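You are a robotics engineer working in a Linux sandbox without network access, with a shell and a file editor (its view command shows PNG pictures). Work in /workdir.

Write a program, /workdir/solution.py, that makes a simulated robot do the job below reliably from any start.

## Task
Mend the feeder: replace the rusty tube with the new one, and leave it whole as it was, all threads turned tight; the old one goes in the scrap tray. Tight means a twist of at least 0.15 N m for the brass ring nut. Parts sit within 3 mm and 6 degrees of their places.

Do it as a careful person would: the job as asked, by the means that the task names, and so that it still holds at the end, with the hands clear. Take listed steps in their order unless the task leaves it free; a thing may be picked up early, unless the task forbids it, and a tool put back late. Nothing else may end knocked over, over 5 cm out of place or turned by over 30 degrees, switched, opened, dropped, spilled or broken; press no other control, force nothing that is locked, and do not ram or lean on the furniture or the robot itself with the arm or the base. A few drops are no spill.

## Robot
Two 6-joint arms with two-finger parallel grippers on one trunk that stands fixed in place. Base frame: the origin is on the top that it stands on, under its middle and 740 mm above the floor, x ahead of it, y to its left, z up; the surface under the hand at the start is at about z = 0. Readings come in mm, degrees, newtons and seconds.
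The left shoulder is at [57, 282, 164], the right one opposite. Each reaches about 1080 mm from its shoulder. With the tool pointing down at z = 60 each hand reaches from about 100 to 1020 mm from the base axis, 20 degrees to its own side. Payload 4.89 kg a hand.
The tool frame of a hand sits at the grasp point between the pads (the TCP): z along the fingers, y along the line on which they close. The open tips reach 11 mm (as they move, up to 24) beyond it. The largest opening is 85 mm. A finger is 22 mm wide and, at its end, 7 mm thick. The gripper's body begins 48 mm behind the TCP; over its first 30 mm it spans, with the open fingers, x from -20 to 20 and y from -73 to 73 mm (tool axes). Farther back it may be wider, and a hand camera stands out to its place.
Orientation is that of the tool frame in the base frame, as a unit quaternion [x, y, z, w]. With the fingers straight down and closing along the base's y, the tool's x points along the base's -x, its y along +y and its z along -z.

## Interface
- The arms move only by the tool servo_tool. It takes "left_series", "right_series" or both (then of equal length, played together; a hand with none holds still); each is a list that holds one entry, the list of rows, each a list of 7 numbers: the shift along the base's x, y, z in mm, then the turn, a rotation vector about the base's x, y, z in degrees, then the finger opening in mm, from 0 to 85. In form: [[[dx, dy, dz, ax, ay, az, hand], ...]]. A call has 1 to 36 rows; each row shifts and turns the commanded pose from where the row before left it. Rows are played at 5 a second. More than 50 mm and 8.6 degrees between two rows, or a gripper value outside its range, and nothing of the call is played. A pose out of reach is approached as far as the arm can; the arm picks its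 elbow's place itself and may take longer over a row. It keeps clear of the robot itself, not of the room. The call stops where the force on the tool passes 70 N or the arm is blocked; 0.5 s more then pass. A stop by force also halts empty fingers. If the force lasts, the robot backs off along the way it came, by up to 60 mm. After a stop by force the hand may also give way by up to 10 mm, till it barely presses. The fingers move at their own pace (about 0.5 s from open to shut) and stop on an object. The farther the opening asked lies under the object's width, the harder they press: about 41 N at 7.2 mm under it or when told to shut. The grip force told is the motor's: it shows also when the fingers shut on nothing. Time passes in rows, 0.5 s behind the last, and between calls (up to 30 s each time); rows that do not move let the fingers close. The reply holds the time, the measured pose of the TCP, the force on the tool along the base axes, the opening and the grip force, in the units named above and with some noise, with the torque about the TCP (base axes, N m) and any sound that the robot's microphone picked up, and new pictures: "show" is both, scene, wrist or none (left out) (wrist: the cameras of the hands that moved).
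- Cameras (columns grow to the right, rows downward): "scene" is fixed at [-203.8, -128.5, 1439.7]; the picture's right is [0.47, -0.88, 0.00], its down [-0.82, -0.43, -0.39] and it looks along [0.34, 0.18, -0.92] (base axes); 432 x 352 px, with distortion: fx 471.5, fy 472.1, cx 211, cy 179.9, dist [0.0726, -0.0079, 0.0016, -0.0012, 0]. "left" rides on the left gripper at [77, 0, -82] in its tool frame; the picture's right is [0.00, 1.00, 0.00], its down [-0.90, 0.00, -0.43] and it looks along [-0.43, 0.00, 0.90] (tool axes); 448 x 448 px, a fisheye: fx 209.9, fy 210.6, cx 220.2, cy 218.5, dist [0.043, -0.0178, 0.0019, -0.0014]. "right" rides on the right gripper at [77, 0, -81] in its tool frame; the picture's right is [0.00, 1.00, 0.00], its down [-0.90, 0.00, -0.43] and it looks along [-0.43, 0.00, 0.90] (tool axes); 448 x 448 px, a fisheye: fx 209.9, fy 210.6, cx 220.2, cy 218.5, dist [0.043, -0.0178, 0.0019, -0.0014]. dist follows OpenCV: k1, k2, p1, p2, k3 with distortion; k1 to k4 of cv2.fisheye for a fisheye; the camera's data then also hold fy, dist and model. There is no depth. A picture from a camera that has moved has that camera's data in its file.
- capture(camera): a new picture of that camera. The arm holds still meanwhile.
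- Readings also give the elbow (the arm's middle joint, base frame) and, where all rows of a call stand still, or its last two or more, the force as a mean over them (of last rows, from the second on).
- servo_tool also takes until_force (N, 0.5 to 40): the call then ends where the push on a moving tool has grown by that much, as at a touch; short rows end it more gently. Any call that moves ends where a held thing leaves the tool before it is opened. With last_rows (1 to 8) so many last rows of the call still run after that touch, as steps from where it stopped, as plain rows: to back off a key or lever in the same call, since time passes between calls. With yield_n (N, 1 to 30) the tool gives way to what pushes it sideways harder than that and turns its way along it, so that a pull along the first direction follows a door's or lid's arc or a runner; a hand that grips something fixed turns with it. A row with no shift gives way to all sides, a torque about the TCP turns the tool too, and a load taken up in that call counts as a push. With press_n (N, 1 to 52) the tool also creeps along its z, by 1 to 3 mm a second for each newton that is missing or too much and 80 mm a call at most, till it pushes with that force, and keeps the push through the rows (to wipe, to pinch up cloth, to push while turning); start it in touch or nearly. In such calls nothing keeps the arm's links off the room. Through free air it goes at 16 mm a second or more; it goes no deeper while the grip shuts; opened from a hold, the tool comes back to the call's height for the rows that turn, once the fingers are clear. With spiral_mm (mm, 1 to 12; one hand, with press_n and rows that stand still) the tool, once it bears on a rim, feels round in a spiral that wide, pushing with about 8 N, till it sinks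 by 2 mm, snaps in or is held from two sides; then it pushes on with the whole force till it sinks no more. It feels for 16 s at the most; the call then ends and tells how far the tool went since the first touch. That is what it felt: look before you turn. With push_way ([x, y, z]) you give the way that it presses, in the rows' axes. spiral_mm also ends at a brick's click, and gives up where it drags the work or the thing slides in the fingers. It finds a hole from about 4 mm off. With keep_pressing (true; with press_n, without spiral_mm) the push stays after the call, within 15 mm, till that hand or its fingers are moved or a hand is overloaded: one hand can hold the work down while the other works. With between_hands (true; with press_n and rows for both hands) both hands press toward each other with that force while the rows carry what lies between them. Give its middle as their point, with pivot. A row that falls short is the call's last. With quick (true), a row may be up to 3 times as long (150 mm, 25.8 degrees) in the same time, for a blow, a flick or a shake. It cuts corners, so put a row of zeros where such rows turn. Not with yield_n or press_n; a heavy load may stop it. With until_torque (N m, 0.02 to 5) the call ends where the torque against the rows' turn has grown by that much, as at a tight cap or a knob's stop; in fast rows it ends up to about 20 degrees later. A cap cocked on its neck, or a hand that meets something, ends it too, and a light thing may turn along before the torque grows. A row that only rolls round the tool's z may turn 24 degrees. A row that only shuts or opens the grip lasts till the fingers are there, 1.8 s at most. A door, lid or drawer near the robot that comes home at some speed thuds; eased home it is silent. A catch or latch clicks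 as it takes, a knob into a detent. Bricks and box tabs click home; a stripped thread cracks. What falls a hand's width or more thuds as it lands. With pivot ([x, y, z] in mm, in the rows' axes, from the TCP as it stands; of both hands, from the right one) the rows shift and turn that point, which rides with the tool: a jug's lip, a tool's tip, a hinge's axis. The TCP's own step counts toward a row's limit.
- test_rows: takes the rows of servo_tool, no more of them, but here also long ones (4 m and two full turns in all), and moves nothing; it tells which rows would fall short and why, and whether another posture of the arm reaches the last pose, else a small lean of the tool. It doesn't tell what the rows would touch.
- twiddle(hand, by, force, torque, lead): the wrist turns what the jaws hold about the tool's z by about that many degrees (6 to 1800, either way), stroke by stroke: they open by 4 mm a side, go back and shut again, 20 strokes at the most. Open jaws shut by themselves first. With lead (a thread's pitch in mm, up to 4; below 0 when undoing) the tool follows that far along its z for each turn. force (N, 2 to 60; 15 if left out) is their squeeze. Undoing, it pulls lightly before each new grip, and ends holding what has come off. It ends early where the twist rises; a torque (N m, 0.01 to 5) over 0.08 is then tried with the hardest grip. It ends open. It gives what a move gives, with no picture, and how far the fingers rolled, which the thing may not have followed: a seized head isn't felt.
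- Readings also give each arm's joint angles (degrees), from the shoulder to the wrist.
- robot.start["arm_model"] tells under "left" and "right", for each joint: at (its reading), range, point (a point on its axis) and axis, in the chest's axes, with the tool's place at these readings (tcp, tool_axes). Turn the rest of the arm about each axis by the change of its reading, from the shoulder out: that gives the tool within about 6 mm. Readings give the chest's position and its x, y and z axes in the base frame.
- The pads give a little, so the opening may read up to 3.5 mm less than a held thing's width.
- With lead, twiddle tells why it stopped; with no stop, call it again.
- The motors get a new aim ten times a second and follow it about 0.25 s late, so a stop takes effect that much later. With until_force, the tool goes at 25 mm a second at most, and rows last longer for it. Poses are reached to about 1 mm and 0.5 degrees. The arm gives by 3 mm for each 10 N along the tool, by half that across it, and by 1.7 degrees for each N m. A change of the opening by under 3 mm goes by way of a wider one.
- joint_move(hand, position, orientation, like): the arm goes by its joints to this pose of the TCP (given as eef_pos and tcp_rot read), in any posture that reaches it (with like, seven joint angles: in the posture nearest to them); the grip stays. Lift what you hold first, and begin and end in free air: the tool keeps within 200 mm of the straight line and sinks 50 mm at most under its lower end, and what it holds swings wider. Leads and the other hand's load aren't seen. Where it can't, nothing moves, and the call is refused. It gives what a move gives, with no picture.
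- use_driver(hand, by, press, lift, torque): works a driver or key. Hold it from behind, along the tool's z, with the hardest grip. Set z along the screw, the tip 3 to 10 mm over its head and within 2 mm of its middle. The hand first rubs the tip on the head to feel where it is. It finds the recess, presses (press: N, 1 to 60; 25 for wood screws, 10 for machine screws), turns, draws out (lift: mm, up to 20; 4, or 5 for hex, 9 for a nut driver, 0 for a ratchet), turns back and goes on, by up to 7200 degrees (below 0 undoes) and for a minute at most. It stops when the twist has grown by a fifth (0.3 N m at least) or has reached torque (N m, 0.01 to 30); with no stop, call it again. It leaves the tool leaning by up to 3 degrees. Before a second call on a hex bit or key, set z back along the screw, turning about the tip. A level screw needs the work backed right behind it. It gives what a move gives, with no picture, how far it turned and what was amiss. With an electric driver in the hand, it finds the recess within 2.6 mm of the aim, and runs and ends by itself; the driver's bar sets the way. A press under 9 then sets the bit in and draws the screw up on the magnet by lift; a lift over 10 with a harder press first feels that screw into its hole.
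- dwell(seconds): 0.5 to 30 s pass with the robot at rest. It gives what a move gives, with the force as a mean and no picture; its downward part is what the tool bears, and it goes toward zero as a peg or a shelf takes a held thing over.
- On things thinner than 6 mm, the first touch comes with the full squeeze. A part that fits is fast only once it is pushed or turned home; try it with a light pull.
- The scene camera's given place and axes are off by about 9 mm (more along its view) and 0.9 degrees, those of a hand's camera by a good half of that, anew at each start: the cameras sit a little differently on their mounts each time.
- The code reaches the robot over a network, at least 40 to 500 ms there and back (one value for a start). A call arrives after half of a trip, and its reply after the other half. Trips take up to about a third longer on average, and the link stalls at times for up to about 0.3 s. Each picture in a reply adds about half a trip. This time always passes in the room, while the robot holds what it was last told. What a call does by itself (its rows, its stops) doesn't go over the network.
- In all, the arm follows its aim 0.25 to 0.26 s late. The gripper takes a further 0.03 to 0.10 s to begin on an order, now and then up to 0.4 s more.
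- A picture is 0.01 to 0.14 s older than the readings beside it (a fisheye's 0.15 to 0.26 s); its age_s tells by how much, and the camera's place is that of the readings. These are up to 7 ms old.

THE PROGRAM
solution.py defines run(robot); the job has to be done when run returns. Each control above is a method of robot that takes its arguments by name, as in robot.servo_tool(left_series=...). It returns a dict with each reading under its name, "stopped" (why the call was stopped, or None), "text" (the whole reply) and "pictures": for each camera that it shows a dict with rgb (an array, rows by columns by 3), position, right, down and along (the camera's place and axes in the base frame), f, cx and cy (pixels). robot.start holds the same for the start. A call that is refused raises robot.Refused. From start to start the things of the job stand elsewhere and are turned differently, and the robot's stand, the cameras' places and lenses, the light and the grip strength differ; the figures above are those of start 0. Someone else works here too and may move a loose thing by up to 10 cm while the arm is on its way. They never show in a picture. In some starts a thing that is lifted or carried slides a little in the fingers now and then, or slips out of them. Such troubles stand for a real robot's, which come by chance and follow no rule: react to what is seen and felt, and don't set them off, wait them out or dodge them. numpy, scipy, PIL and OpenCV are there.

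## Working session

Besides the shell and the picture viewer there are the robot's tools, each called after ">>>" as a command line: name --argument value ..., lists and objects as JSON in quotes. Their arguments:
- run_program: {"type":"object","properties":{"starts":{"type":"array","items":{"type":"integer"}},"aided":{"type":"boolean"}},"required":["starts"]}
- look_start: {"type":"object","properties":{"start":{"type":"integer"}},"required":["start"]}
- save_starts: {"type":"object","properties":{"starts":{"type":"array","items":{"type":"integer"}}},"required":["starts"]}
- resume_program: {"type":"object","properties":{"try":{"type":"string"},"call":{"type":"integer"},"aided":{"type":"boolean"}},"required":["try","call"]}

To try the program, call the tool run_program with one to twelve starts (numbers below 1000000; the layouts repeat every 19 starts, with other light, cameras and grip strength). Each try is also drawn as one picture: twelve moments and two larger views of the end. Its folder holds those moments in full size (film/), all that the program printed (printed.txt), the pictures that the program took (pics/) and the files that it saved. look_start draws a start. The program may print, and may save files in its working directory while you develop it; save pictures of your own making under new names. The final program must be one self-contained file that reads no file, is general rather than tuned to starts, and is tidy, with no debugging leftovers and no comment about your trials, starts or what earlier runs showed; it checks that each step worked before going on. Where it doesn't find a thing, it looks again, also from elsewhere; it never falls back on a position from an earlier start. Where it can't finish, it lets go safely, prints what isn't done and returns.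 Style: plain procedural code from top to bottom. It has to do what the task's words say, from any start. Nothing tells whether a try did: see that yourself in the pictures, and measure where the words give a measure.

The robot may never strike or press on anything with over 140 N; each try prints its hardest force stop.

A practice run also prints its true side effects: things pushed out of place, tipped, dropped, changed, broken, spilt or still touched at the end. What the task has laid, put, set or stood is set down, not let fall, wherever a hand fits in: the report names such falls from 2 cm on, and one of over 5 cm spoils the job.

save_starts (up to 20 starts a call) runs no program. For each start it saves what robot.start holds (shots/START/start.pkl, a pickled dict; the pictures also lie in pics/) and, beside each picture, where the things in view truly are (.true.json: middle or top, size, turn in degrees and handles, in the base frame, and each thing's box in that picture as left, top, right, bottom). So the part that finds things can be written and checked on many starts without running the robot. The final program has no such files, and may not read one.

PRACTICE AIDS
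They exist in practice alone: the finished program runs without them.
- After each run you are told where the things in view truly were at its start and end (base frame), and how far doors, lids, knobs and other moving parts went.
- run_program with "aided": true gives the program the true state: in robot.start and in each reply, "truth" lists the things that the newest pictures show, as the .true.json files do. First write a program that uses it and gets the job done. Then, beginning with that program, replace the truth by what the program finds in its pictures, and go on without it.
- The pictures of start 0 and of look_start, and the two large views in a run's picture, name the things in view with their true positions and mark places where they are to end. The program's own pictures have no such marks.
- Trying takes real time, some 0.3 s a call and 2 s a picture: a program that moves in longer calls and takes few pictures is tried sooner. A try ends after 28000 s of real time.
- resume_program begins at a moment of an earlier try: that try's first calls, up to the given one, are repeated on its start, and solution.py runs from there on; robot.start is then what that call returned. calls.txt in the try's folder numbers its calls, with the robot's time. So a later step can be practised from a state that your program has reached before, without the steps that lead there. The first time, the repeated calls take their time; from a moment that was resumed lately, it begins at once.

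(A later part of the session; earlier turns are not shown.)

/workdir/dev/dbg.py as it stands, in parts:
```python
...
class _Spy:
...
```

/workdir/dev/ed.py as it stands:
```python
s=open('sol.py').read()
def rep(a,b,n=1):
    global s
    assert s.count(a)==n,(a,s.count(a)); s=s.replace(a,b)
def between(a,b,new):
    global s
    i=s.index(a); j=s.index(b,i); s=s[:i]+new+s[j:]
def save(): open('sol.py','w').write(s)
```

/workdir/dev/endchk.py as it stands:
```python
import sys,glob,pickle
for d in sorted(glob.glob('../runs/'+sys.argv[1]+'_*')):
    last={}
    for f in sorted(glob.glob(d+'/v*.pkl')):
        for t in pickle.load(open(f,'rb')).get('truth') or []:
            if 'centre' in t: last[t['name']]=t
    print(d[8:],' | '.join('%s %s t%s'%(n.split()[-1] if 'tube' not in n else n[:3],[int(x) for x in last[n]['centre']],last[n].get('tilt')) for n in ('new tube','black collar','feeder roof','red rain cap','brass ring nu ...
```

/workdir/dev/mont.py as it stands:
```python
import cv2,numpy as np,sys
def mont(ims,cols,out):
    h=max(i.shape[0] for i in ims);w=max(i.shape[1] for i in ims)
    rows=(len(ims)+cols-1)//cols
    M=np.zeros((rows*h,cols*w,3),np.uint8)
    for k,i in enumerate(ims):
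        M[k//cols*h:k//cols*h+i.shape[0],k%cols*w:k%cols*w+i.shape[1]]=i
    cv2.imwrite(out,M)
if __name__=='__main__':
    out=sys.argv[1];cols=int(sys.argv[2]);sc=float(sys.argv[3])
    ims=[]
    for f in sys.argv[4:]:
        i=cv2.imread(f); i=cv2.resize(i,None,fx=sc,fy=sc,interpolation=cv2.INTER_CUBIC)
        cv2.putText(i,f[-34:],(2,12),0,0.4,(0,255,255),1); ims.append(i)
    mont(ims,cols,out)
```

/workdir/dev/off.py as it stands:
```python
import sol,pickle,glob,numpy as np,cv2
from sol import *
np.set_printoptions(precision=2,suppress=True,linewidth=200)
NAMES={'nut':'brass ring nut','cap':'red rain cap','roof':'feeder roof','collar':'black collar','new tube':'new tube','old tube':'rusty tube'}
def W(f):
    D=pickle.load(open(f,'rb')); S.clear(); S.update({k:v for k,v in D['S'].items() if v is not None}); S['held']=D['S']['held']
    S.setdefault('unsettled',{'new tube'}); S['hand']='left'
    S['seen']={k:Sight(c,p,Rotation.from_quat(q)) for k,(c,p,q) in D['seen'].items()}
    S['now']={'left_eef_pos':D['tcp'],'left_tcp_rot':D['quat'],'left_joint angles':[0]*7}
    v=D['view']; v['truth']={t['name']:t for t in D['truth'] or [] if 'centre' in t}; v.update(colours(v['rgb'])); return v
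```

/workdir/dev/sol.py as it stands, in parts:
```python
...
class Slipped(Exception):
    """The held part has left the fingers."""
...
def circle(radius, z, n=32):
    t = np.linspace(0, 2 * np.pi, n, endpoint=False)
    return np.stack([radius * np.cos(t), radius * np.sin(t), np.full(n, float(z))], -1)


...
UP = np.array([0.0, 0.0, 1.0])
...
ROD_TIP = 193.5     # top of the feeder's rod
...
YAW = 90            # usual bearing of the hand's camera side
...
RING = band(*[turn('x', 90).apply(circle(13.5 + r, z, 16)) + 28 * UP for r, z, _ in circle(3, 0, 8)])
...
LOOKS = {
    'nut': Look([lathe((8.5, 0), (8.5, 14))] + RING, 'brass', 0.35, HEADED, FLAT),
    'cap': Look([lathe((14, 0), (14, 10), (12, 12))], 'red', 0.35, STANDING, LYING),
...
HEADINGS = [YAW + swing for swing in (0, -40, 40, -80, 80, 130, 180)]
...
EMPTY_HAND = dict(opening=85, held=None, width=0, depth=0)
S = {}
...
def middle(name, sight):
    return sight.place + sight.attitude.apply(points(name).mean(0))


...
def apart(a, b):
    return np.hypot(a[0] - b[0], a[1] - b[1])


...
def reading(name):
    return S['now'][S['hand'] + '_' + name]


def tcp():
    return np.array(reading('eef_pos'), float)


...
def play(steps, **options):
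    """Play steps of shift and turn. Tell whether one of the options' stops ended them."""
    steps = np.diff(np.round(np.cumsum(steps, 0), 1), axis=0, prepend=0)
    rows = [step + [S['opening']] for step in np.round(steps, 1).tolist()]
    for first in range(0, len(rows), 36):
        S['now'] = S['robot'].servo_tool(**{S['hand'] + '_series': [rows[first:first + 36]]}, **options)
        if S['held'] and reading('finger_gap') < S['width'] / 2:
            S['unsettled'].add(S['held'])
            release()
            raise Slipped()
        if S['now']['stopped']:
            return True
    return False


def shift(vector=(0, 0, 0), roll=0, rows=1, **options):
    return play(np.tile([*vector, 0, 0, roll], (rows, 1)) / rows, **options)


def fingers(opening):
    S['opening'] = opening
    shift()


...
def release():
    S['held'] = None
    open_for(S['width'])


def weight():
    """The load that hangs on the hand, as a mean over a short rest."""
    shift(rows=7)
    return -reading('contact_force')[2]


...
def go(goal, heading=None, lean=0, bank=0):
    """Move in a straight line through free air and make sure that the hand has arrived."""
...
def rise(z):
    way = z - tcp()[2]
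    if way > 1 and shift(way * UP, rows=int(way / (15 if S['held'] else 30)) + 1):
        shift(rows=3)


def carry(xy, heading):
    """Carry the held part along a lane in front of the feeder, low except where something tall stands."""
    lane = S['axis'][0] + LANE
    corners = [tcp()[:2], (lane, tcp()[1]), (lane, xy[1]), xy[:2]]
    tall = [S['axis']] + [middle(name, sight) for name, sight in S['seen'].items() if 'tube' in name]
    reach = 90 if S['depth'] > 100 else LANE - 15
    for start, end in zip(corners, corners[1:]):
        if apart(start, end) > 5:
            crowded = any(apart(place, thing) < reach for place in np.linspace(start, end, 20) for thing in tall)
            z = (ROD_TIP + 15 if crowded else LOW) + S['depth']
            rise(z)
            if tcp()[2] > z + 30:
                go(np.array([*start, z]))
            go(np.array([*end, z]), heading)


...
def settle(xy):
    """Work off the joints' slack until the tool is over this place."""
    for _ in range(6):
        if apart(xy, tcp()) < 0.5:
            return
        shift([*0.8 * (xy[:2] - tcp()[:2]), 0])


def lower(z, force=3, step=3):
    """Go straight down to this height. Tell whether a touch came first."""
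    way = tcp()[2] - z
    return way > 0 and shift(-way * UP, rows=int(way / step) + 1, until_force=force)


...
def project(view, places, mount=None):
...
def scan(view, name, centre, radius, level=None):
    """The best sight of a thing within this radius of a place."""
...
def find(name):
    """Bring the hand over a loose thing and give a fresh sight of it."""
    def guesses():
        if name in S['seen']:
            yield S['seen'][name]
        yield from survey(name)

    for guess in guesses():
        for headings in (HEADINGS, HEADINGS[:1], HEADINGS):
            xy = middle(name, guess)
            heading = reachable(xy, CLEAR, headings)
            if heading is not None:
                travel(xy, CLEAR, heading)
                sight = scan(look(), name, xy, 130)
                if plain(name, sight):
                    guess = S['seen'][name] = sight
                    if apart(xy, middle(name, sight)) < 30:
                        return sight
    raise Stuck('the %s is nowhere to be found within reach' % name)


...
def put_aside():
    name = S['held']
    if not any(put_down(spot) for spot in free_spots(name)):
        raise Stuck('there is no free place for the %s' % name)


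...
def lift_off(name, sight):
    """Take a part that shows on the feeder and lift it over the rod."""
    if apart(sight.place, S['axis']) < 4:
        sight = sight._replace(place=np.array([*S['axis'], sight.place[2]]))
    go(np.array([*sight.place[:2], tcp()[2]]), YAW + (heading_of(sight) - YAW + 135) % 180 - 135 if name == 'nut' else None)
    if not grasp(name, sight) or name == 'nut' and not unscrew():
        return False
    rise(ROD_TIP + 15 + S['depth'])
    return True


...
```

```bash
cd /workdir; cat > solution.py <<'E'
def show(r):
    t = {x['name']: x for x in r.get('truth') or [] if 'centre' in x}
    print(r['time'], r['left_eef_pos'], r['left_finger_gap'], r['left_contact_force'], r.get('stopped'), [l for l in r.get('text', '').split('\n') if 'heard' in l],
          [(k, t[k]['centre'], t[k].get('tilt')) for k in ('rusty tube', 'feeder foot') if k in t])
def run(robot):
    show(robot.start)
    show(robot.servo_tool(left_series=[[[0, 0, 0, 0, 0, 0, 79]] * 3], show='wrist'))
    show(robot.servo_tool(left_series=[[[0, 0, 15, 0, 0, 0, 79]] * 2 + [[0, 0, 0, 0, 0, 0, 0]] * 3], show='wrist'))
    show(robot.servo_tool(left_series=[[[0, 0, 14.8, 0, 0, 0, 0]] * 10], show='wrist'))
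    show(robot.servo_tool(left_series=[[[0, 0, 0, 0, 0, 0, 79]]], show='wrist'))
    show(robot.servo_tool(left_series=[[[0, 0, 0, 0, 0, 0, 79]] * 5], show='both'))
E
```

```text
(no output)
```

>>> resume_program --try "028_start221" --call 226 --aided true

```text
start 221: the program ran to its end; ended at 353 s after 5 calls; force stops 0; side effects: nf base was dropped, not set down; picture: runs/035_start221/film.png
truly, at the start (base frame, mm): new tube middle [276.0, 255.0, 69.0], turned -141.0 degrees; feeder roof middle [225.0, 20.0, 155.0], turned -90.0 degrees; red rain cap middle [225.0, 20.0, 178.0], turned -90.0 degrees; brass ring nut middle [225.0, 20.0, 206.0], turned -90.0 degrees; rusty tube middle [225.0, 20.0, 81.0], turned -90.0 degrees; scrap tray top [225.0, -158.0, 16.0], turned -90.0 degrees; leaflet middle [592.0, 426.0, 145.0], turned -90.0 degrees; nut feeder job board middle [421.0, 200.0, 11.0], turned -90.0 degrees
truly, at the end (base frame, mm): new tube middle [276.0, 255.0, 69.0], turned -141.0 degrees; black collar middle [475.0, 70.0, 22.0], turned -90.0 degrees; feeder roof middle [594.0, 19.0, 29.0], turned -90.0 degrees; red rain cap middle [475.0, -10.0, 18.0], turned -90.0 degrees; brass ring nut middle [474.0, -74.0, 34.0], turned -90.0 degrees; rusty tube middle [226.0, 21.0, 81.0], turned -86.0 degrees; scrap tray top [225.0, -158.0, 16.0], turned -90.0 degrees; feeder foot middle [226.0, 20.0, 103.0], turned -90.0 degrees; scrap tray middle [225.0, -158.0, 27.0], turned -90.0 degrees; nut feeder job board middle [421.0, 200.0, 11.0], turned -90.0 degrees
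342.4 [225.1, 20.0, 153.9] 54.3 [0.0, -0.3, -0.2] None [] [('rusty tube', [225.0, 21.0, 81.0], 0), ('feeder foot', [225.0, 20.0, 103.0], 0)]
343.9 [225.1, 20.0, 153.8] 79.6 [-0.2, 0.6, 0.2] None [] [('rusty tube', [225.0, 21.0, 81.0], 0), ('feeder foot', [225.0, 20.0, 103.0], 0)]
346.7 [224.7, 20.9, 183.4] 5.5 [-0.1, 0.2, -0.4] None [] [('rusty tube', [225.0, 21.0, 81.0], 0), ('feeder foot', [225.0, 20.0, 103.0], 0)]
349.5 [224.3, 19.9, 331.0] 5.5 [-0.5, 0.5, -3.3] None [] [('rusty tube', [224.0, 20.0, 228.0], 0), ('feeder foot', [224.0, 20.0, 250.0], 0)]
351.1 [224.4, 19.7, 331.5] 79.2 [0.1, 0.2, -0.6] None ['heard: thud'] [('rusty tube', [226.0, 21.0, 81.0], 0), ('feeder foot', [226.0, 20.0, 103.0], 0)]
352.9 [224.4, 19.7, 331.5] 79.2 [0.0, -0.8, -0.9] None [] [('rusty tube', [226.0, 21.0, 81.0], 0), ('feeder foot', [226.0, 20.0, 103.0], 0)]
```

```bash
cd /workdir/dev; python - <<'E'
from ed import *
rep('''            S['unsettled'].add(S['held'])
            release()
            raise Slipped()
''','''            lose_part()
''')
rep('''def weight():''','''def lose_part():
    """Note that the part is gone, and open. Fingers that have shut on the rod first give the feeder's weight back."""
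    S['unsettled'].add(S['held'])
    S['held'] = None
    if reading('finger_gap') > 3 and apart(tcp(), S['axis']) < 15:
        lower(tcp()[2] - 20, 4, 1)
    release()
    raise Slipped()


def weight():''')
rep('''def carry(xy, heading):''','''def clear_rod():
    """Lift the held part over the rod, in short steps as long as the fingers could shut on the rod if it slipped."""
    for _ in np.arange(tcp()[2], ROD_TIP + 26, 10):
        shift(10 * UP)
    rise(ROD_TIP + 15 + S['depth'])


def carry(xy, heading):''')
rep('''        return False
    rise(ROD_TIP + 15 + S['depth'])
    return True''','''        return False
    clear_rod()
    return True''')
rep('''        rise(ROD_TIP + 15 + S['depth'])
        put_aside()''','''        clear_rod()
        put_aside()''')
rep('''    rise(ROD_TIP + 15 + S['depth'])
    put_aside()''','''    clear_rod()
    put_aside()''')
save()
E
grep -n "clear_rod\|ROD_TIP + 15" sol.py
cat sol.py dbg.py > ../solution.py; cat >> ../solution.py <<'E'

def show(tag):
    r = S['robot'].capture(camera='left')
    t = {x['name']: x for x in r.get('truth') or [] if 'centre' in x}
    print(tag, tcp(), reading('finger_gap'), reading('contact_force'), [(k, t[k]['centre'], t[k].get('tilt')) for k in ('rusty tube', 'feeder foot') if k in t])
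def run(robot):
    S.clear()
    S.update(EMPTY_HAND, hand='left', robot=_Spy(robot), now=robot.start, mount=np.zeros(6), seen={}, unsettled=set(), axis=np.array([225., 20.]))
    _release = release
    def rel():
        show('before release'); _release()
    globals()['release'] = rel
    for k in range(3):
        fingers(79); go(np.array([225., 20., 170 + 10 * k]), YAW); settle(S['axis'])
        if k == 0: fingers(0)
        else:
            S['opening'] = 0
            if k == 2: fingers(30); S['opening'] = 0
        S.update(held='old tube', width=55, depth=124)
        try: clear_rod()
        except Slipped: print('slipped')
        show('after')
    rise(300)
E
```

```text
259:def clear_rod():
263:    rise(ROD_TIP + 15 + S['depth'])
275:            z = (ROD_TIP + 15 if crowded else LOW) + S['depth']
863:    clear_rod()
974:        clear_rod()
997:    clear_rod()
```

>>> resume_program --try "028_start221" --call 226 --aided true

```text
start 221: the program ran to its end; ended at 373 s after 27 calls; force stops 0; side effects: none; picture: runs/036_start221/film.png
truly, at the start (base frame, mm): new tube middle [276.0, 255.0, 69.0], turned -141.0 degrees; feeder roof middle [225.0, 20.0, 155.0], turned -90.0 degrees; red rain cap middle [225.0, 20.0, 178.0], turned -90.0 degrees; brass ring nut middle [225.0, 20.0, 206.0], turned -90.0 degrees; rusty tube middle [225.0, 20.0, 81.0], turned -90.0 degrees; scrap tray top [225.0, -158.0, 16.0], turned -90.0 degrees; leaflet middle [592.0, 426.0, 145.0], turned -90.0 degrees; nut feeder job board middle [421.0, 200.0, 11.0], turned -90.0 degrees
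truly, at the end (base frame, mm): new tube middle [276.0, 255.0, 69.0], turned -141.0 degrees; black collar middle [475.0, 70.0, 22.0], turned -90.0 degrees; feeder roof middle [594.0, 19.0, 29.0], turned -90.0 degrees; red rain cap middle [475.0, -10.0, 18.0], turned -90.0 degrees; brass ring nut middle [474.0, -74.0, 34.0], turned -90.0 degrees; rusty tube middle [226.0, 20.0, 81.0], turned -90.0 degrees; scrap tray top [225.0, -158.0, 16.0], turned -90.0 degrees; feeder foot middle [225.0, 20.0, 103.0], turned -90.0 degrees; scrap tray middle [225.0, -158.0, 27.0], turned -90.0 degrees; nut feeder job board middle [421.0, 200.0, 11.0], turned -90.0 degrees
before release [224.8  19.3 169.5] 5.5 [0.0, 0.3, -0.4] [('rusty tube', [225.0, 20.0, 81.0], 0), ('feeder foot', [225.0, 20.0, 103.0], 0)]
slipped
after [224.8  19.3 169.5] 78.8 [-1.1, -0.6, -0.2] [('rusty tube', [225.0, 20.0, 81.0], 0), ('feeder foot', [225.0, 20.0, 103.0], 0)]
before release [225.3  20.6 190.4] 5.5 [0.4, 0.3, 0.6] [('rusty tube', [226.0, 20.0, 81.0], 0), ('feeder foot', [225.0, 20.0, 103.0], 0)]
slipped
after [225.7  20.1 190.4] 79.3 [0.3, 0.0, -0.5] [('rusty tube', [226.0, 20.0, 81.0], 0), ('feeder foot', [225.0, 20.0, 103.0], 0)]
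before release [225.2  19.9 193.5] 5.6 [-0.1, 0.8, 0.7] [('rusty tube', [226.0, 20.0, 81.0], 0), ('feeder foot', [225.0, 20.0, 103.0], 0)]
slipped
after [224.7  20.1 193.7] 79.4 [1.1, -0.7, -0.1] [('rusty tube', [226.0, 20.0, 81.0], 0), ('feeder foot', [225.0, 20.0, 103.0], 0)]
```

```bash
cd /workdir/dev; cp sol.py sol_v6.py; cat sol.py dbg.py > ../solution.py
```

```text
(no output)
```

>>> run_program --starts '[221,210,201,203,208,209,219,222,214,216,107,110]' --aided true

```text
start 221: the program ran to its end; ended at 910 s after 635 calls; force stops 0; side effects: none; picture: runs/037_start221/film.png
truly, at the start (base frame, mm): new tube middle [276.0, 255.0, 69.0], turned -141.0 degrees; feeder roof middle [225.0, 20.0, 155.0], turned -90.0 degrees; red rain cap middle [225.0, 20.0, 178.0], turned -90.0 degrees; brass ring nut middle [225.0, 20.0, 206.0], turned -90.0 degrees; rusty tube middle [225.0, 20.0, 81.0], turned -90.0 degrees; scrap tray top [225.0, -158.0, 16.0], turned -90.0 degrees; leaflet middle [592.0, 426.0, 145.0], turned -90.0 degrees; nut feeder job board middle [421.0, 200.0, 11.0], turned -90.0 degrees
truly, at the end (base frame, mm): new tube middle [224.0, 21.0, 81.0], turned -141.0 degrees; feeder roof middle [224.0, 20.0, 155.0], turned -91.0 degrees; red rain cap middle [224.0, 20.0, 178.0], turned -102.0 degrees; brass ring nut middle [225.0, 20.0, 206.0], turned 22.0 degrees; rusty tube middle [224.0, -157.0, 73.0], turned -90.0 degrees; scrap tray top [225.0, -158.0, 16.0], turned -90.0 degrees; feeder foot middle [225.0, 20.0, 103.0], turned -91.0 degrees; scrap tray middle [225.0, -158.0, 27.0], turned -90.0 degrees
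!! 468.9 collar 5 (left hand): the held thing left the tool;  []
!! 522.9 collar 3 (left hand): the held thing left the tool;  []
The feeder is mended.
t 910.3

start 210: the program ran to its end; ended at 778 s after 594 calls; force stops 0; side effects: none; picture: runs/037_start210/film.png
truly, at the start (base frame, mm): new tube middle [156.0, 138.0, 69.0], turned -129.0 degrees; feeder roof middle [225.0, 20.0, 155.0], turned -90.0 degrees; red rain cap middle [225.0, 20.0, 178.0], turned -90.0 degrees; brass ring nut middle [225.0, 20.0, 206.0], turned -90.0 degrees; rusty tube middle [225.0, 20.0, 81.0], turned -90.0 degrees; scrap tray top [225.0, -158.0, 16.0], turned -90.0 degrees; leaflet middle [592.0, 426.0, 145.0], turned -90.0 degrees; nut feeder job board middle [421.0, 200.0, 11.0], turned -90.0 degrees
truly, at the end (base frame, mm): feeder roof middle [226.0, 20.0, 155.0], turned -91.0 degrees; red rain cap middle [226.0, 20.0, 178.0], turned -92.0 degrees; brass ring nut middle [225.0, 20.0, 206.0], turned 27.0 degrees; rusty tube middle [226.0, -157.0, 73.0], turned -90.0 degrees; scrap tray top [225.0, -158.0, 16.0], turned -90.0 degrees; feeder foot middle [225.0, 20.0, 103.0], turned -91.0 degrees; scrap tray middle [225.0, -158.0, 27.0], turned -90.0 degrees
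The feeder is mended.
t 778.3

start 201: the program ran to its end; ended at 1224 s after 920 calls; force stops 0; side effects: none; picture: runs/037_start201/film.png
truly, at the start (base frame, mm): new tube middle [124.0, 84.0, 27.0], turned -93.0 degrees; feeder roof middle [275.0, -130.0, 155.0], turned -90.0 degrees; red rain cap middle [275.0, -130.0, 178.0], turned -90.0 degrees; brass ring nut middle [275.0, -130.0, 206.0], turned -90.0 degrees; rusty tube middle [275.0, -130.0, 81.0], turned -90.0 degrees; scrap tray top [275.0, -308.0, 16.0], turned -90.0 degrees; nut feeder job board middle [471.0, 50.0, 11.0], turned -90.0 degrees; feeder foot middle [275.0, -130.0, 103.0], turned -90.0 degrees
truly, at the end (base frame, mm): new tube middle [274.0, -130.0, 81.0], turned -92.0 degrees; feeder roof middle [275.0, -130.0, 155.0], turned -90.0 degrees; red rain cap middle [275.0, -130.0, 178.0], turned -90.0 degrees; brass ring nut middle [275.0, -130.0, 206.0], turned -151.0 degrees; rusty tube middle [275.0, -306.0, 73.0], turned -90.0 degrees; scrap tray top [275.0, -308.0, 16.0], turned -90.0 degrees; feeder foot middle [275.0, -130.0, 103.0], turned -90.0 degrees; scrap tray middle [275.0, -308.0, 27.0], turned -90.0 degrees
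!! 387.6 old tube 9 (left hand): the held thing left the tool;  []
!! 637.0 collar 3 (left hand): the held thing left the tool;  []
!! 840.6 nut 8 (left hand): the held thing left the tool;  []
The feeder is mended.
t 1224.2

start 203: the program ran to its end; ended at 1051 s after 686 calls; force stops 0; side effects: none; picture: runs/037_start203/film.png
truly, at the start (base frame, mm): new tube middle [262.0, 222.0, 69.0], turned 50.0 degrees; feeder roof middle [225.0, 20.0, 155.0], turned -90.0 degrees; red rain cap middle [225.0, 20.0, 178.0], turned -90.0 degrees; brass ring nut middle [225.0, 20.0, 206.0], turned -90.0 degrees; rusty tube middle [225.0, 20.0, 81.0], turned -90.0 degrees; scrap tray top [225.0, -158.0, 16.0], turned -90.0 degrees; leaflet middle [592.0, 426.0, 145.0], turned -90.0 degrees; nut feeder job board middle [421.0, 200.0, 11.0], turned -90.0 degrees
truly, at the end (base frame, mm): new tube middle [224.0, 21.0, 81.0], turned 38.0 degrees; feeder roof middle [224.0, 20.0, 155.0], turned -92.0 degrees; red rain cap middle [224.0, 20.0, 178.0], turned -90.0 degrees; brass ring nut middle [225.0, 20.0, 206.0], turned 34.0 degrees; rusty tube middle [226.0, -158.0, 73.0], turned -90.0 degrees; scrap tray top [225.0, -158.0, 16.0], turned -90.0 degrees; feeder foot middle [225.0, 20.0, 103.0], turned -91.0 degrees; scrap tray middle [225.0, -158.0, 27.0], turned -90.0 degrees
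!! 472.4 new tube 11 (left hand): the held thing left the tool; []
!! 657.5 roof 1 (left hand): the held thing left the tool;  []
The feeder is mended.
t 1050.7

start 208: the program ran to its end; ended at 869 s after 683 calls; force stops 0; side effects: none; picture: runs/037_start208/film.png
truly, at the start (base frame, mm): new tube middle [247.0, 235.0, 69.0], turned -109.0 degrees; feeder roof middle [225.0, 20.0, 155.0], turned -90.0 degrees; red rain cap middle [225.0, 20.0, 178.0], turned -90.0 degrees; brass ring nut middle [225.0, 20.0, 206.0], turned -90.0 degrees; rusty tube middle [225.0, 20.0, 81.0], turned -90.0 degrees; scrap tray top [225.0, -158.0, 16.0], turned -90.0 degrees; leaflet middle [592.0, 426.0, 145.0], turned -90.0 degrees; nut feeder job board middle [421.0, 200.0, 11.0], turned -90.0 degrees
truly, at the end (base frame, mm): feeder roof middle [225.0, 20.0, 155.0], turned -90.0 degrees; red rain cap middle [225.0, 20.0, 178.0], turned -91.0 degrees; brass ring nut middle [225.0, 20.0, 206.0], turned -151.0 degrees; rusty tube middle [228.0, -155.0, 73.0], turned -91.0 degrees; scrap tray top [225.0, -158.0, 16.0], turned -90.0 degrees; feeder foot middle [225.0, 20.0, 103.0], turned -91.0 degrees; scrap tray middle [225.0, -158.0, 27.0], turned -90.0 degrees
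!! 452.6 collar 1 (left hand): the held thing left the tool;  []
!! 552.0 roof 11 (left hand): the held thing left the tool; []
The feeder is mended.
t 868.7

start 209: the program ran to its end; ended at 801 s after 629 calls; force stops 0; side effects: none; picture: runs/037_start209/film.png
truly, at the start (base frame, mm): new tube middle [158.0, 192.0, 69.0], turned -54.0 degrees; feeder roof middle [225.0, 20.0, 155.0], turned -90.0 degrees; red rain cap middle [225.0, 20.0, 178.0], turned -90.0 degrees; brass ring nut middle [225.0, 20.0, 206.0], turned -90.0 degrees; rusty tube middle [225.0, 20.0, 81.0], turned -90.0 degrees; scrap tray top [225.0, -158.0, 16.0], turned -90.0 degrees; leaflet middle [592.0, 426.0, 145.0], turned -90.0 degrees; nut feeder job board middle [421.0, 200.0, 11.0], turned -90.0 degrees
truly, at the end (base frame, mm): feeder roof middle [225.0, 20.0, 155.0], turned -90.0 degrees; red rain cap middle [225.0, 20.0, 178.0], turned -91.0 degrees; brass ring nut middle [225.0, 20.0, 206.0], turned 25.0 degrees; rusty tube middle [224.0, -155.0, 73.0], turned -89.0 degrees; scrap tray top [225.0, -158.0, 16.0], turned -90.0 degrees; feeder foot middle [225.0, 20.0, 103.0], turned -90.0 degrees; scrap tray middle [225.0, -158.0, 27.0], turned -90.0 degrees
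The feeder is mended.
t 800.5

start 219: the program ran to its end; ended at 1138 s after 692 calls; force stops 0; side effects: none; picture: runs/037_start219/film.png
truly, at the start (base frame, mm): new tube middle [229.0, 226.0, 69.0], turned 142.0 degrees; feeder roof middle [225.0, 20.0, 155.0], turned -90.0 degrees; red rain cap middle [225.0, 20.0, 178.0], turned -90.0 degrees; brass ring nut middle [225.0, 20.0, 206.0], turned -90.0 degrees; rusty tube middle [225.0, 20.0, 81.0], turned -90.0 degrees; scrap tray top [225.0, -158.0, 16.0], turned -90.0 degrees; leaflet middle [592.0, 426.0, 145.0], turned -90.0 degrees; nut feeder job board middle [421.0, 200.0, 11.0], turned -90.0 degrees; scrap tray middle [225.0, -158.0, 27.0], turned -90.0 degrees
truly, at the end (base frame, mm): feeder roof middle [225.0, 20.0, 155.0], turned -90.0 degrees; red rain cap middle [225.0, 20.0, 178.0], turned -89.0 degrees; brass ring nut middle [225.0, 20.0, 206.0], turned -163.0 degrees; rusty tube middle [225.0, -157.0, 73.0], turned -90.0 degrees; scrap tray top [225.0, -158.0, 16.0], turned -90.0 degrees; feeder foot middle [225.0, 20.0, 103.0], turned -91.0 degrees; scrap tray middle [225.0, -158.0, 27.0], turned -90.0 degrees
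!! 485.2 new tube 4 (left hand): the held thing left the tool;  []
!! 552.4 new tube 8 (left hand): the held thing left the tool;  []
The feeder is mended.
t 1138.2

start 222: the program ran to its end; ended at 901 s after 584 calls; force stops 0; side effects: none; picture: runs/037_start222/film.png
truly, at the start (base frame, mm): new tube middle [262.0, 222.0, 69.0], turned 50.0 degrees; feeder roof middle [225.0, 20.0, 155.0], turned -90.0 degrees; red rain cap middle [225.0, 20.0, 178.0], turned -90.0 degrees; brass ring nut middle [225.0, 20.0, 206.0], turned -90.0 degrees; rusty tube middle [225.0, 20.0, 81.0], turned -90.0 degrees; scrap tray top [225.0, -158.0, 16.0], turned -90.0 degrees; leaflet middle [592.0, 426.0, 145.0], turned -90.0 degrees; nut feeder job board middle [421.0, 200.0, 11.0], turned -90.0 degrees
truly, at the end (base frame, mm): new tube middle [225.0, 21.0, 81.0], turned 49.0 degrees; feeder roof middle [225.0, 20.0, 155.0], turned -91.0 degrees; red rain cap middle [225.0, 20.0, 178.0], turned -91.0 degrees; brass ring nut middle [225.0, 20.0, 206.0], turned -158.0 degrees; rusty tube middle [226.0, -157.0, 73.0], turned -90.0 degrees; scrap tray top [225.0, -158.0, 16.0], turned -90.0 degrees; feeder foot middle [225.0, 20.0, 103.0], turned -91.0 degrees; scrap tray middle [225.0, -158.0, 27.0], turned -90.0 degrees
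The feeder is mended.
t 901.3

start 214: the program ran to its end; ended at 1040 s after 676 calls; force stops 0; side effects: none; picture: runs/037_start214/film.png
truly, at the start (base frame, mm): new tube middle [242.0, 335.0, 69.0], turned -49.0 degrees; feeder roof middle [225.0, 70.0, 155.0], turned -90.0 degrees; red rain cap middle [225.0, 70.0, 178.0], turned -90.0 degrees; brass ring nut middle [225.0, 70.0, 206.0], turned -90.0 degrees; rusty tube middle [225.0, 70.0, 81.0], turned -90.0 degrees; scrap tray top [225.0, -108.0, 16.0], turned -90.0 degrees; leaflet middle [592.0, 476.0, 145.0], turned -90.0 degrees
truly, at the end (base frame, mm): new tube middle [225.0, 71.0, 81.0], turned -11.0 degrees; feeder roof middle [225.0, 71.0, 155.0], turned -80.0 degrees; red rain cap middle [226.0, 70.0, 178.0], turned -90.0 degrees; brass ring nut middle [225.0, 70.0, 206.0], turned -150.0 degrees; rusty tube middle [226.0, -106.0, 73.0], turned -90.0 degrees; scrap tray top [225.0, -108.0, 16.0], turned -90.0 degrees; feeder foot middle [225.0, 70.0, 103.0], turned -91.0 degrees; scrap tray middle [225.0, -108.0, 27.0], turned -90.0 degrees
!! 395.7 old tube 8 (left hand): the held thing left the tool;  ['heard: thud']
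!! 666.9 roof 10 (left hand): the held thing left the tool; ['heard: thud']
The feeder is mended.
t 1039.9

start 216: the program ran to its end; ended at 844 s after 620 calls; force stops 0; side effects: none; picture: runs/037_start216/film.png
truly, at the start (base frame, mm): new tube middle [258.0, 159.0, 69.0], turned 137.0 degrees; feeder roof middle [225.0, 20.0, 155.0], turned -90.0 degrees; red rain cap middle [225.0, 20.0, 178.0], turned -90.0 degrees; brass ring nut middle [225.0, 20.0, 206.0], turned -90.0 degrees; rusty tube middle [225.0, 20.0, 81.0], turned -90.0 degrees; scrap tray top [225.0, -158.0, 16.0], turned -90.0 degrees; leaflet middle [592.0, 426.0, 145.0], turned -90.0 degrees; nut feeder job board middle [421.0, 200.0, 11.0], turned -90.0 degrees
truly, at the end (base frame, mm): feeder roof middle [225.0, 20.0, 155.0], turned -92.0 degrees; red rain cap middle [225.0, 19.0, 178.0], turned -90.0 degrees; brass ring nut middle [225.0, 20.0, 206.0], turned 33.0 degrees; rusty tube middle [225.0, -157.0, 73.0], turned -90.0 degrees; scrap tray top [225.0, -158.0, 16.0], turned -90.0 degrees; feeder foot middle [225.0, 20.0, 103.0], turned -90.0 degrees; scrap tray middle [225.0, -158.0, 27.0], turned -90.0 degrees
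The feeder is mended.
t 843.8

start 107: the program ran to its end; ended at 905 s after 557 calls; force stops 0; side effects: none; picture: runs/037_start107/film.png
truly, at the start (base frame, mm): new tube middle [276.0, 255.0, 69.0], turned -141.0 degrees; feeder roof middle [225.0, 20.0, 155.0], turned -90.0 degrees; red rain cap middle [225.0, 20.0, 178.0], turned -90.0 degrees; brass ring nut middle [225.0, 20.0, 206.0], turned -90.0 degrees; rusty tube middle [225.0, 20.0, 81.0], turned -90.0 degrees; scrap tray top [225.0, -158.0, 16.0], turned -90.0 degrees; leaflet middle [592.0, 426.0, 145.0], turned -90.0 degrees
truly, at the end (base frame, mm): new tube middle [225.0, 20.0, 81.0], turned -142.0 degrees; feeder roof middle [225.0, 19.0, 155.0], turned -91.0 degrees; red rain cap middle [225.0, 19.0, 178.0], turned -91.0 degrees; brass ring nut middle [225.0, 20.0, 206.0], turned 29.0 degrees; rusty tube middle [225.0, -157.0, 73.0], turned -89.0 degrees; scrap tray top [225.0, -158.0, 16.0], turned -90.0 degrees; feeder foot middle [225.0, 20.0, 103.0], turned -91.0 degrees; scrap tray middle [225.0, -158.0, 27.0], turned -90.0 degrees
The feeder is mended.
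t 904.6

start 110: the program ran to its end; ended at 743 s after 589 calls; force stops 0; side effects: none; picture: runs/037_start110/film.png
truly, at the start (base frame, mm): new tube middle [160.0, 154.0, 69.0], turned 95.0 degrees; feeder roof middle [225.0, 20.0, 155.0], turned -90.0 degrees; red rain cap middle [225.0, 20.0, 178.0], turned -90.0 degrees; brass ring nut middle [225.0, 20.0, 206.0], turned -90.0 degrees; rusty tube middle [225.0, 20.0, 81.0], turned -90.0 degrees; scrap tray top [225.0, -158.0, 16.0], turned -90.0 degrees; leaflet middle [592.0, 426.0, 145.0], turned -90.0 degrees; nut feeder job board middle [421.0, 200.0, 11.0], turned -90.0 degrees
truly, at the end (base frame, mm): feeder roof middle [225.0, 20.0, 155.0], turned -91.0 degrees; red rain cap middle [225.0, 20.0, 178.0], turned -89.0 degrees; brass ring nut middle [225.0, 20.0, 206.0], turned -145.0 degrees; rusty tube middle [228.0, -158.0, 73.0], turned -90.0 degrees; scrap tray top [225.0, -158.0, 16.0], turned -90.0 degrees; feeder foot middle [225.0, 20.0, 103.0], turned -91.0 degrees; scrap tray middle [225.0, -158.0, 27.0], turned -90.0 degrees
The feeder is mended.
t 743.2
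```

```bash
cd /workdir/dev; python endchk.py 037 | cut -c1-170; python - <<'E'
import re,glob,collections,numpy as np
C=collections.defaultdict(list); R=collections.defaultdict(list); tw=[]
for d in sorted(glob.glob('../runs/026_*')+glob.glob('../runs/037_*')):
    L=open(d+'/log.txt').read().split('\n'); n=0
    for l in L:
        m=re.search(r'c\d+ (on_feeder|find|look_closely) \(([a-z ]+?)(?: <.*)?\) -> <([\d.]+)',l)
        if m: C[m[1],m[2]].append((float(m[3]),d[8:]))
        m=re.search(r'scan \(view\d+ (roof|tray|new tube) \(.*?\) 360.*?-> <([\d.]+)',l)
        if m and int(l.split()[0])<60: C['scan',m[1]].append((float(m[2]),d[8:]))
        m=re.search(r'refine view\d+ (hole|rod tip) <([\d.]+)',l)
        if m: C['refine',m[1]].append((float(m[2]),d[8:]))
        if 'offset_in_hand' in l: n=-1
        if ' lower ' in l: n+=1
        m=re.search(r'feel_for_rod \((\w+).*-> (\w+)',l)
        if m: R[m[1]].append(n if m[2]=='True' else -1)
    tw.append([l.split()[5] for l in L if ' twist ' in l][-1])
for k in sorted(C):
    a=sorted(C[k]); print(k,len(a),'min',a[:2],'median',a[len(a)//2][0])
for k in R: print(k,R[k])
print(tw)
E
grep -H -E "grasp \(.*> False|draw_out|(take_off|scrap|put_on|screw_on) \(.*> (False|None)|calibrate.*False|put_down.*False" ../runs/037_*/log.txt | sed 's/| p.*//' | cut -c9-140
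```

```text
037_start107 new [225, 20, 81] t0 | collar [225, 19, 141] t0 | roof [225, 19, 155] t0 | cap [225, 19, 178] t0 | nut [225, 20, 206] t0
037_start110 new [225, 21, 81] t0 | collar [225, 21, 141] t0 | roof [225, 20, 155] t0 | cap [225, 20, 178] t0 | nut [225, 20, 206] t0
037_start201 new [274, -130, 81] t0 | collar [274, -129, 141] t0 | roof [275, -130, 155] t0 | cap [275, -130, 178] t0 | nut [275, -130, 206] t0
037_start203 new [224, 21, 81] t0 | collar [225, 20, 141] t0 | roof [224, 20, 155] t0 | cap [224, 20, 178] t0 | nut [225, 20, 206] t0
037_start208 new [226, 20, 81] t0 | collar [225, 21, 141] t0 | roof [225, 20, 155] t0 | cap [225, 20, 178] t0 | nut [225, 20, 206] t0
037_start209 new [225, 21, 81] t0 | collar [225, 20, 141] t0 | roof [225, 20, 155] t0 | cap [225, 20, 178] t0 | nut [225, 20, 206] t0
037_start210 new [226, 20, 81] t0 | collar [226, 20, 141] t0 | roof [226, 20, 155] t0 | cap [226, 20, 178] t0 | nut [225, 20, 206] t0
037_start214 new [225, 71, 81] t0 | collar [225, 70, 141] t0 | roof [225, 71, 155] t0 | cap [226, 70, 178] t0 | nut [225, 70, 206] t0
037_start216 new [226, 20, 81] t0 | collar [226, 20, 141] t0 | roof [225, 20, 155] t0 | cap [225, 19, 178] t0 | nut [225, 20, 206] t0
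037_start219 new [225, 21, 81] t0 | collar [225, 21, 141] t0 | roof [225, 20, 155] t0 | cap [225, 20, 178] t0 | nut [225, 20, 206] t0
037_start221 new [224, 21, 81] t0 | collar [224, 21, 141] t0 | roof [224, 20, 155] t0 | cap [224, 20, 178] t0 | nut [225, 20, 206] t0
037_start222 new [225, 21, 81] t0 | collar [225, 21, 141] t0 | roof [225, 20, 155] t0 | cap [225, 20, 178] t0 | nut [225, 20, 206] t0
('find', 'cap') 26 min [(0.62, '026_start201'), (0.62, '037_start201')] median 0.72
('find', 'collar') 31 min [(0.87, '037_start203'), (0.88, '026_start201')] median 0.89
('find', 'new tube') 58 min [(0.53, '026_start201'), (0.53, '026_start205')] median 0.61
('find', 'nut') 30 min [(0.4, '026_start201'), (0.41, '037_start201')] median 0.63
('find', 'old tube') 28 min [(0.38, '037_start201'), (0.4, '037_start201')] median 0.56
('find', 'roof') 34 min [(0.83, '026_start201'), (0.91, '026_start201')] median 0.95
('find', 'tray') 41 min [(0.68, '037_start214'), (0.69, '037_start203')] median 0.88
('look_closely', 'cap') 26 min [(0.77, '026_start201'), (0.77, '037_start222')] median 0.8
('look_closely', 'collar') 31 min [(0.53, '026_start209'), (0.86, '037_start208')] median 0.89
('look_closely', 'new tube') 28 min [(0.37, '037_start214'), (0.43, '026_start201')] median 0.49
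('look_closely', 'nut') 30 min [(0.71, '026_start201'), (0.71, '037_start107')] median 0.79
('look_closely', 'old tube') 2 min [(0.38, '037_start201'), (0.44, '037_start214')] median 0.44
('look_closely', 'roof') 33 min [(0.65, '026_start201'), (0.89, '026_start201')] median 0.96
('on_feeder', 'cap') 48 min [(0.63, '037_start201'), (0.64, '026_start201')] median 0.68
('on_feeder', 'collar') 48 min [(0.56, '026_start205'), (0.57, '026_start211')] median 0.64
('on_feeder', 'new tube') 24 min [(0.41, '026_start205'), (0.42, '026_start208')] median 0.51
('on_feeder', 'nut') 48 min [(0.59, '026_start201'), (0.59, '037_start201')] median 0.69
('on_feeder', 'old tube') 26 min [(0.38, '026_start205'), (0.38, '037_start208')] median 0.47
('on_feeder', 'roof') 48 min [(0.79, '026_start200'), (0.8, '037_start201')] median 0.85
('refine', 'hole') 72 min [(0.7, '026_start205'), (0.71, '037_start201')] median 1.02
('refine', 'rod tip') 329 min [(0.36, '037_start214'), (0.38, '026_start203')] median 0.77
('scan', 'new tube') 24 min [(0.43, '037_start201'), (0.44, '026_start201')] median 0.69
('scan', 'roof') 24 min [(0.63, '037_start219'), (0.64, '026_start200')] median 0.76
('scan', 'tray') 24 min [(0.75, '026_start205'), (0.78, '026_start200')] median 0.8
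collar [1, 1, 1, 1, 1, 1, 1, 1, 1, 1, 1, 1, 1, 1, 1, 1, 1, 1, 1, 1, 1, 1, 1, 1]
roof [1, 1, 1, 2, 1, 1, 1, 1, 1, 1, 1, 1, 1, 1, 1, 1, 1, 1, 1, 1, 1, 1, 1, 1]
cap [1, 1, 1, 1, 1, 1, 1, 1, 1, 1, 1, 2, 1, 2, 1, 2, 1, 1, 1, 1, 2, 1, 1, 1]
nut [1, 2, 1, 1, 1, 1, 1, 1, 2, 1, 1, 1, 1, 1, 1, 2, 1, 1, 1, 1, 1, 1, 1, 1]
['0.37', '0.44', '0.36', '0.39', '0.43', '0.48', '0.39', '0.36', '0.38', '0.44', '0.4', '0.38', '0.38', '0.41', '0.37', '0.42', '0.4', '0.4', '0.4', '0.36', '0.36', '0.43', '0.42', '0.45']
037_start208/log.txt: 423 c335 grasp (collar <0.89 (475.2 69.1 12) h0 u1.0>) -> False 
037_start216/log.txt: 518 c391 grasp (roof <0.97 (596.4 19.8 12) h0 u1.0>) -> False 
037_start219/log.txt: 803 c504 grasp (cap <0.82 (475 -74.4 12) h0 u1.0>) -> False 
```

```bash
cd /workdir/dev; grep -H "find (nut) ->" ../runs/0{14,26,37}_*/log.txt | sed 's/.*runs.//; s/.log.txt.*-> </ /; s/> |.*//' | sort -k2 | head -14; grep -B1 "find (nut) ->" ../runs/037_start201/log.txt | cut -c1-140; cat > t19.py <<'E'
from off import *
from mont import mont
import sys
ims=[]
for f in sys.argv[1:]:
    v=W('../runs/'+f+'.pkl')
    rgb=v['rgb']; light=np.log(cv2.GaussianBlur(rgb.astype(np.float32),(0,0),0.6)+6)
    red,yellow=np.moveaxis(light[...,:2]-light[...,1:]-S['wood'],-1,0)
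    p=project(v,np.array(v['truth']['brass ring nut']['centre'],float)).astype(int)
    g=lambda m:cv2.cvtColor((np.clip(m,0,1)*255).astype(np.uint8),cv2.COLOR_GRAY2BGR)
    ims+= [cv2.resize(np.ascontiguousarray(i[p[1]-30:p[1]+30,p[0]-30:p[0]+30]),None,fx=4,fy=4,interpolation=cv2.INTER_NEAREST) for i in (rgb[...,::-1],g(v['brass']),g(0.5+red),g(0.5+yellow))]
    print(f,S['wood'])
mont(ims,4,'m.png')
E
python t19.py $(for s in 037_start201 037_start222 037_start209; do echo $s/v0$(grep "scan (view[0-9]* nut" ../runs/$s/log.txt | head -1 | sed 's/.*view\([0-9]*\) .*/\1/'); done)
```

```text
026_start201 0.40 (525.8 -225.2 12) h90 u1.0
014_start102 0.41 (477.1 -74 12) h87 u1.0
037_start201 0.41 (524.6 -224.2 12) h86 u1.0
037_start201 0.43 (524.4 -226 12) h87 u1.0
014_start101 0.47 (474.1 -77.6 12) h93 u1.0
026_start206 0.47 (475.8 -73.6 12) h92 u1.0
026_start200 0.48 (476 -75.2 12) h88 u1.0
037_start201 0.48 (523.2 -225.6 12) h90 u1.0
037_start107 0.49 (475.7 -74.9 12) h90 u1.0
037_start216 0.54 (473.3 -73.6 12) h93 u1.0
014_start103 0.54 (475.4 -23.8 12) h90 u1.0
026_start205 0.54 (475.7 -76 12) h87 u1.0
037_start208 0.55 (474.1 -74.7 12) h90 u1.0
014_start106 0.56 (525.2 -224.4 12) h87 u1.0
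 812 c646 scan (view51 nut (524.7 -225.2 35.8) 130) -> <0.41 (524.6 -224.2 12) h86 u1.0> | p (524.8 -225.8 259.2) y90 F (-0.6 -0.4 -0.4) T 0
 812 c646 find (nut) -> <0.41 (524.6 -224.2 12) h86 u1.0> | p (524.8 -225.8 259.2) y90 F (-0.6 -0.4 -0.4) T 0.02 g 51.0 l
--
 873 c695 scan (view58 nut (454.3 -115.4 35.8) 130) -> <0.60 (450.2 -123 23) h66 u-0.2> | p (453.2 -114.8 259.4) y90 F (-0.3 -0.3 -0.8) T 0 
 873 c695 find (nut) -> <0.60 (450.2 -123 23) h66 u-0.2> | p (453.2 -114.8 259.4) y90 F (-0.3 -0.3 -0.8) T 0 g 46.3 l
--
 966 c749 scan (view60 nut (524.4 -224.8 35.8) 130) -> <0.48 (523.2 -225.6 12) h90 u1.0> | p (523.8 -225.4 259.5) y90 F (-0.3 0.3 -1.4) T 0.
 966 c749 find (nut) -> <0.48 (523.2 -225.6 12) h90 u1.0> | p (523.8 -225.4 259.5) y90 F (-0.3 0.3 -1.4) T 0.01 g 57.4 l
--
1023 c794 scan (view67 nut (525.5 -227.2 35.8) 130) -> <0.43 (524.4 -226 12) h87 u1.0> | p (524.8 -227.1 259.8) y90 F (-0.3 -0.3 0) T 0.02 g
1023 c794 find (nut) -> <0.43 (524.4 -226 12) h87 u1.0> | p (524.8 -227.1 259.8) y90 F (-0.3 -0.3 0) T 0.02 g 46.9 l
037_start201/v051 [0.15 0.28]
037_start222/v037 [0.12 0.33]
037_start209/v030 [0.11 0.29]
```

View /workdir/dev/m.png

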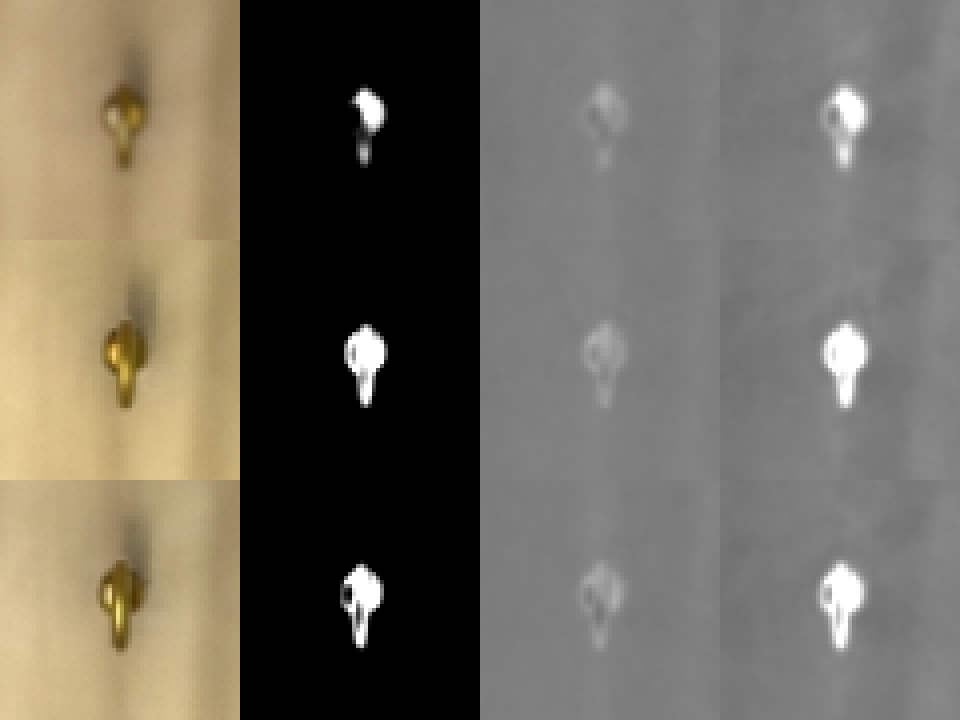

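```bash
cd /workdir/dev; cat > t20.py <<'E'
from off import *
from multiprocessing import Pool
import random
def one(f):
    try: v=W(f)
    except Exception: return
    if S['held'] or 'axis' not in S or tcp()[2]<225: return
    S['unsettled']={'nut'}
    t=v['truth'].get('brass ring nut')
    if t:
        p=project(v,np.array(t['centre'],float)); r=int(45*210/np.linalg.norm(np.array(t['centre'])-v['position']))+3
        v['brass']=v['brass'].copy(); cv2.circle(v['brass'],tuple(int(x) for x in p),r,0,-1)
    s=scan(v,'nut',tcp(),130)
    if s.place is not None: return round(s.contrast,2),f[8:],(middle('nut',s)[:2]-S['axis']).round().tolist(),bool(t)
fs=sorted(glob.glob('../runs/037*/v*.pkl')+glob.glob('../runs/026*/v*.pkl')); random.seed(1); random.shuffle(fs)
R=sorted([r for r in Pool(2).map(one,fs[:420]) if r])[::-1]
print(len(R)); [print(r) for r in R[:22]]
E
time timeout 570 python t20.py
```

```text
269
(0.22, '026_start204/v035.pkl', [-40.0, 44.0], True)
(0.18, '037_start219/v055.pkl', [-38.0, 49.0], True)
(0.18, '026_start200/v007.pkl', [-32.0, 52.0], True)
(0.17, '037_start222/v006.pkl', [-37.0, 50.0], True)
(0.17, '037_start219/v009.pkl', [-40.0, 43.0], True)
(0.17, '037_start214/v047.pkl', [-28.0, 55.0], True)
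(0.17, '026_start205/v028.pkl', [-37.0, 52.0], True)
(0.16, '037_start222/v013.pkl', [5.0, 41.0], True)
(0.16, '037_start219/v007.pkl', [-35.0, 51.0], True)
(0.16, '037_start201/v046.pkl', [-30.0, 54.0], True)
(0.16, '026_start201/v044.pkl', [-28.0, 56.0], True)
(0.15, '037_start222/v040.pkl', [-32.0, 51.0], True)
(0.15, '037_start221/v037.pkl', [-19.0, 59.0], True)
(0.15, '037_start209/v029.pkl', [-31.0, 53.0], True)
(0.15, '026_start211/v032.pkl', [-38.0, 47.0], True)
(0.15, '026_start203/v035.pkl', [-36.0, 51.0], True)
(0.15, '026_start202/v028.pkl', [-40.0, 44.0], True)
(0.15, '026_start201/v006.pkl', [-34.0, 56.0], True)
(0.14, '037_start222/v028.pkl', [-39.0, 49.0], True)
(0.14, '037_start216/v032.pkl', [-39.0, 48.0], True)
(0.14, '037_start201/v007.pkl', [-31.0, 53.0], True)
(0.14, '026_start206/v024.pkl', [-39.0, 50.0], True)
real	2m19.070s
user	4m28.221s
sys	0m0.460s
```

```bash
cd /workdir/dev; python - <<'E'
from ed import *
rep("+ RING, 'brass', 0.35,","+ RING, 'brass', 0.3,")
rep("for headings in (HEADINGS, HEADINGS[:1], HEADINGS):","for headings in (HEADINGS, HEADINGS[:1], HEADINGS[1:], HEADINGS[2:]):")
save()
E
python - <<'E'
import ast,builtins
src=open('/workdir/dev/sol.py').read(); T=ast.parse(src)
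defs=[n.name for n in T.body if isinstance(n,(ast.FunctionDef,ast.ClassDef))]+[t.id for n in T.body if isinstance(n,ast.Assign) for t in n.targets]
loads={n.id for n in ast.walk(T) if isinstance(n,ast.Name) and isinstance(n.ctx,ast.Load)}
print('unused',[d for d in defs if d not in loads]); print('dups',[d for d in set(defs) if defs.count(d)>1]); print('longest line',max(map(len,src.split('\n'))), 'lines',src.count('\n'))
E
grep -n "#" sol.py | grep -v "^.*# ----"; cp sol.py sol_v7.py; cp sol.py ../solution.py
```

```text
unused ['run']
dups []
longest line 149 lines 1039
46:BOARD = 12.0        # top of the board
47:ROD_TIP = 193.5     # top of the feeder's rod
48:CLEAR = 260.0       # the empty hand passes over everything at this height
49:LOW = 68.0          # a carried part passes over the small things at this height
50:YAW = 90            # usual bearing of the hand's camera side
51:TIGHT = 0.35        # twist in N m at which the nut is well tight
63:# Convex pieces about the middle of the underside, colour, least contrast, and the ways to rest:
64:# as it should, and after a fall.
78:# Height of the underside on the feeder; the tool's height over the underside and the width held
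79:# in an upright grip; how far up a tumbled part is taken, and its width there; the room it needs.
90:# Places on the board, from the feeder's axis.
557:        # Its top is chamfered at the edge, its underside at the hole.
810:            # A roof that rests askew looks much the same either way up.
914:# Each step tells whether it is done; one that is not, or that loses its part, is begun again.
```

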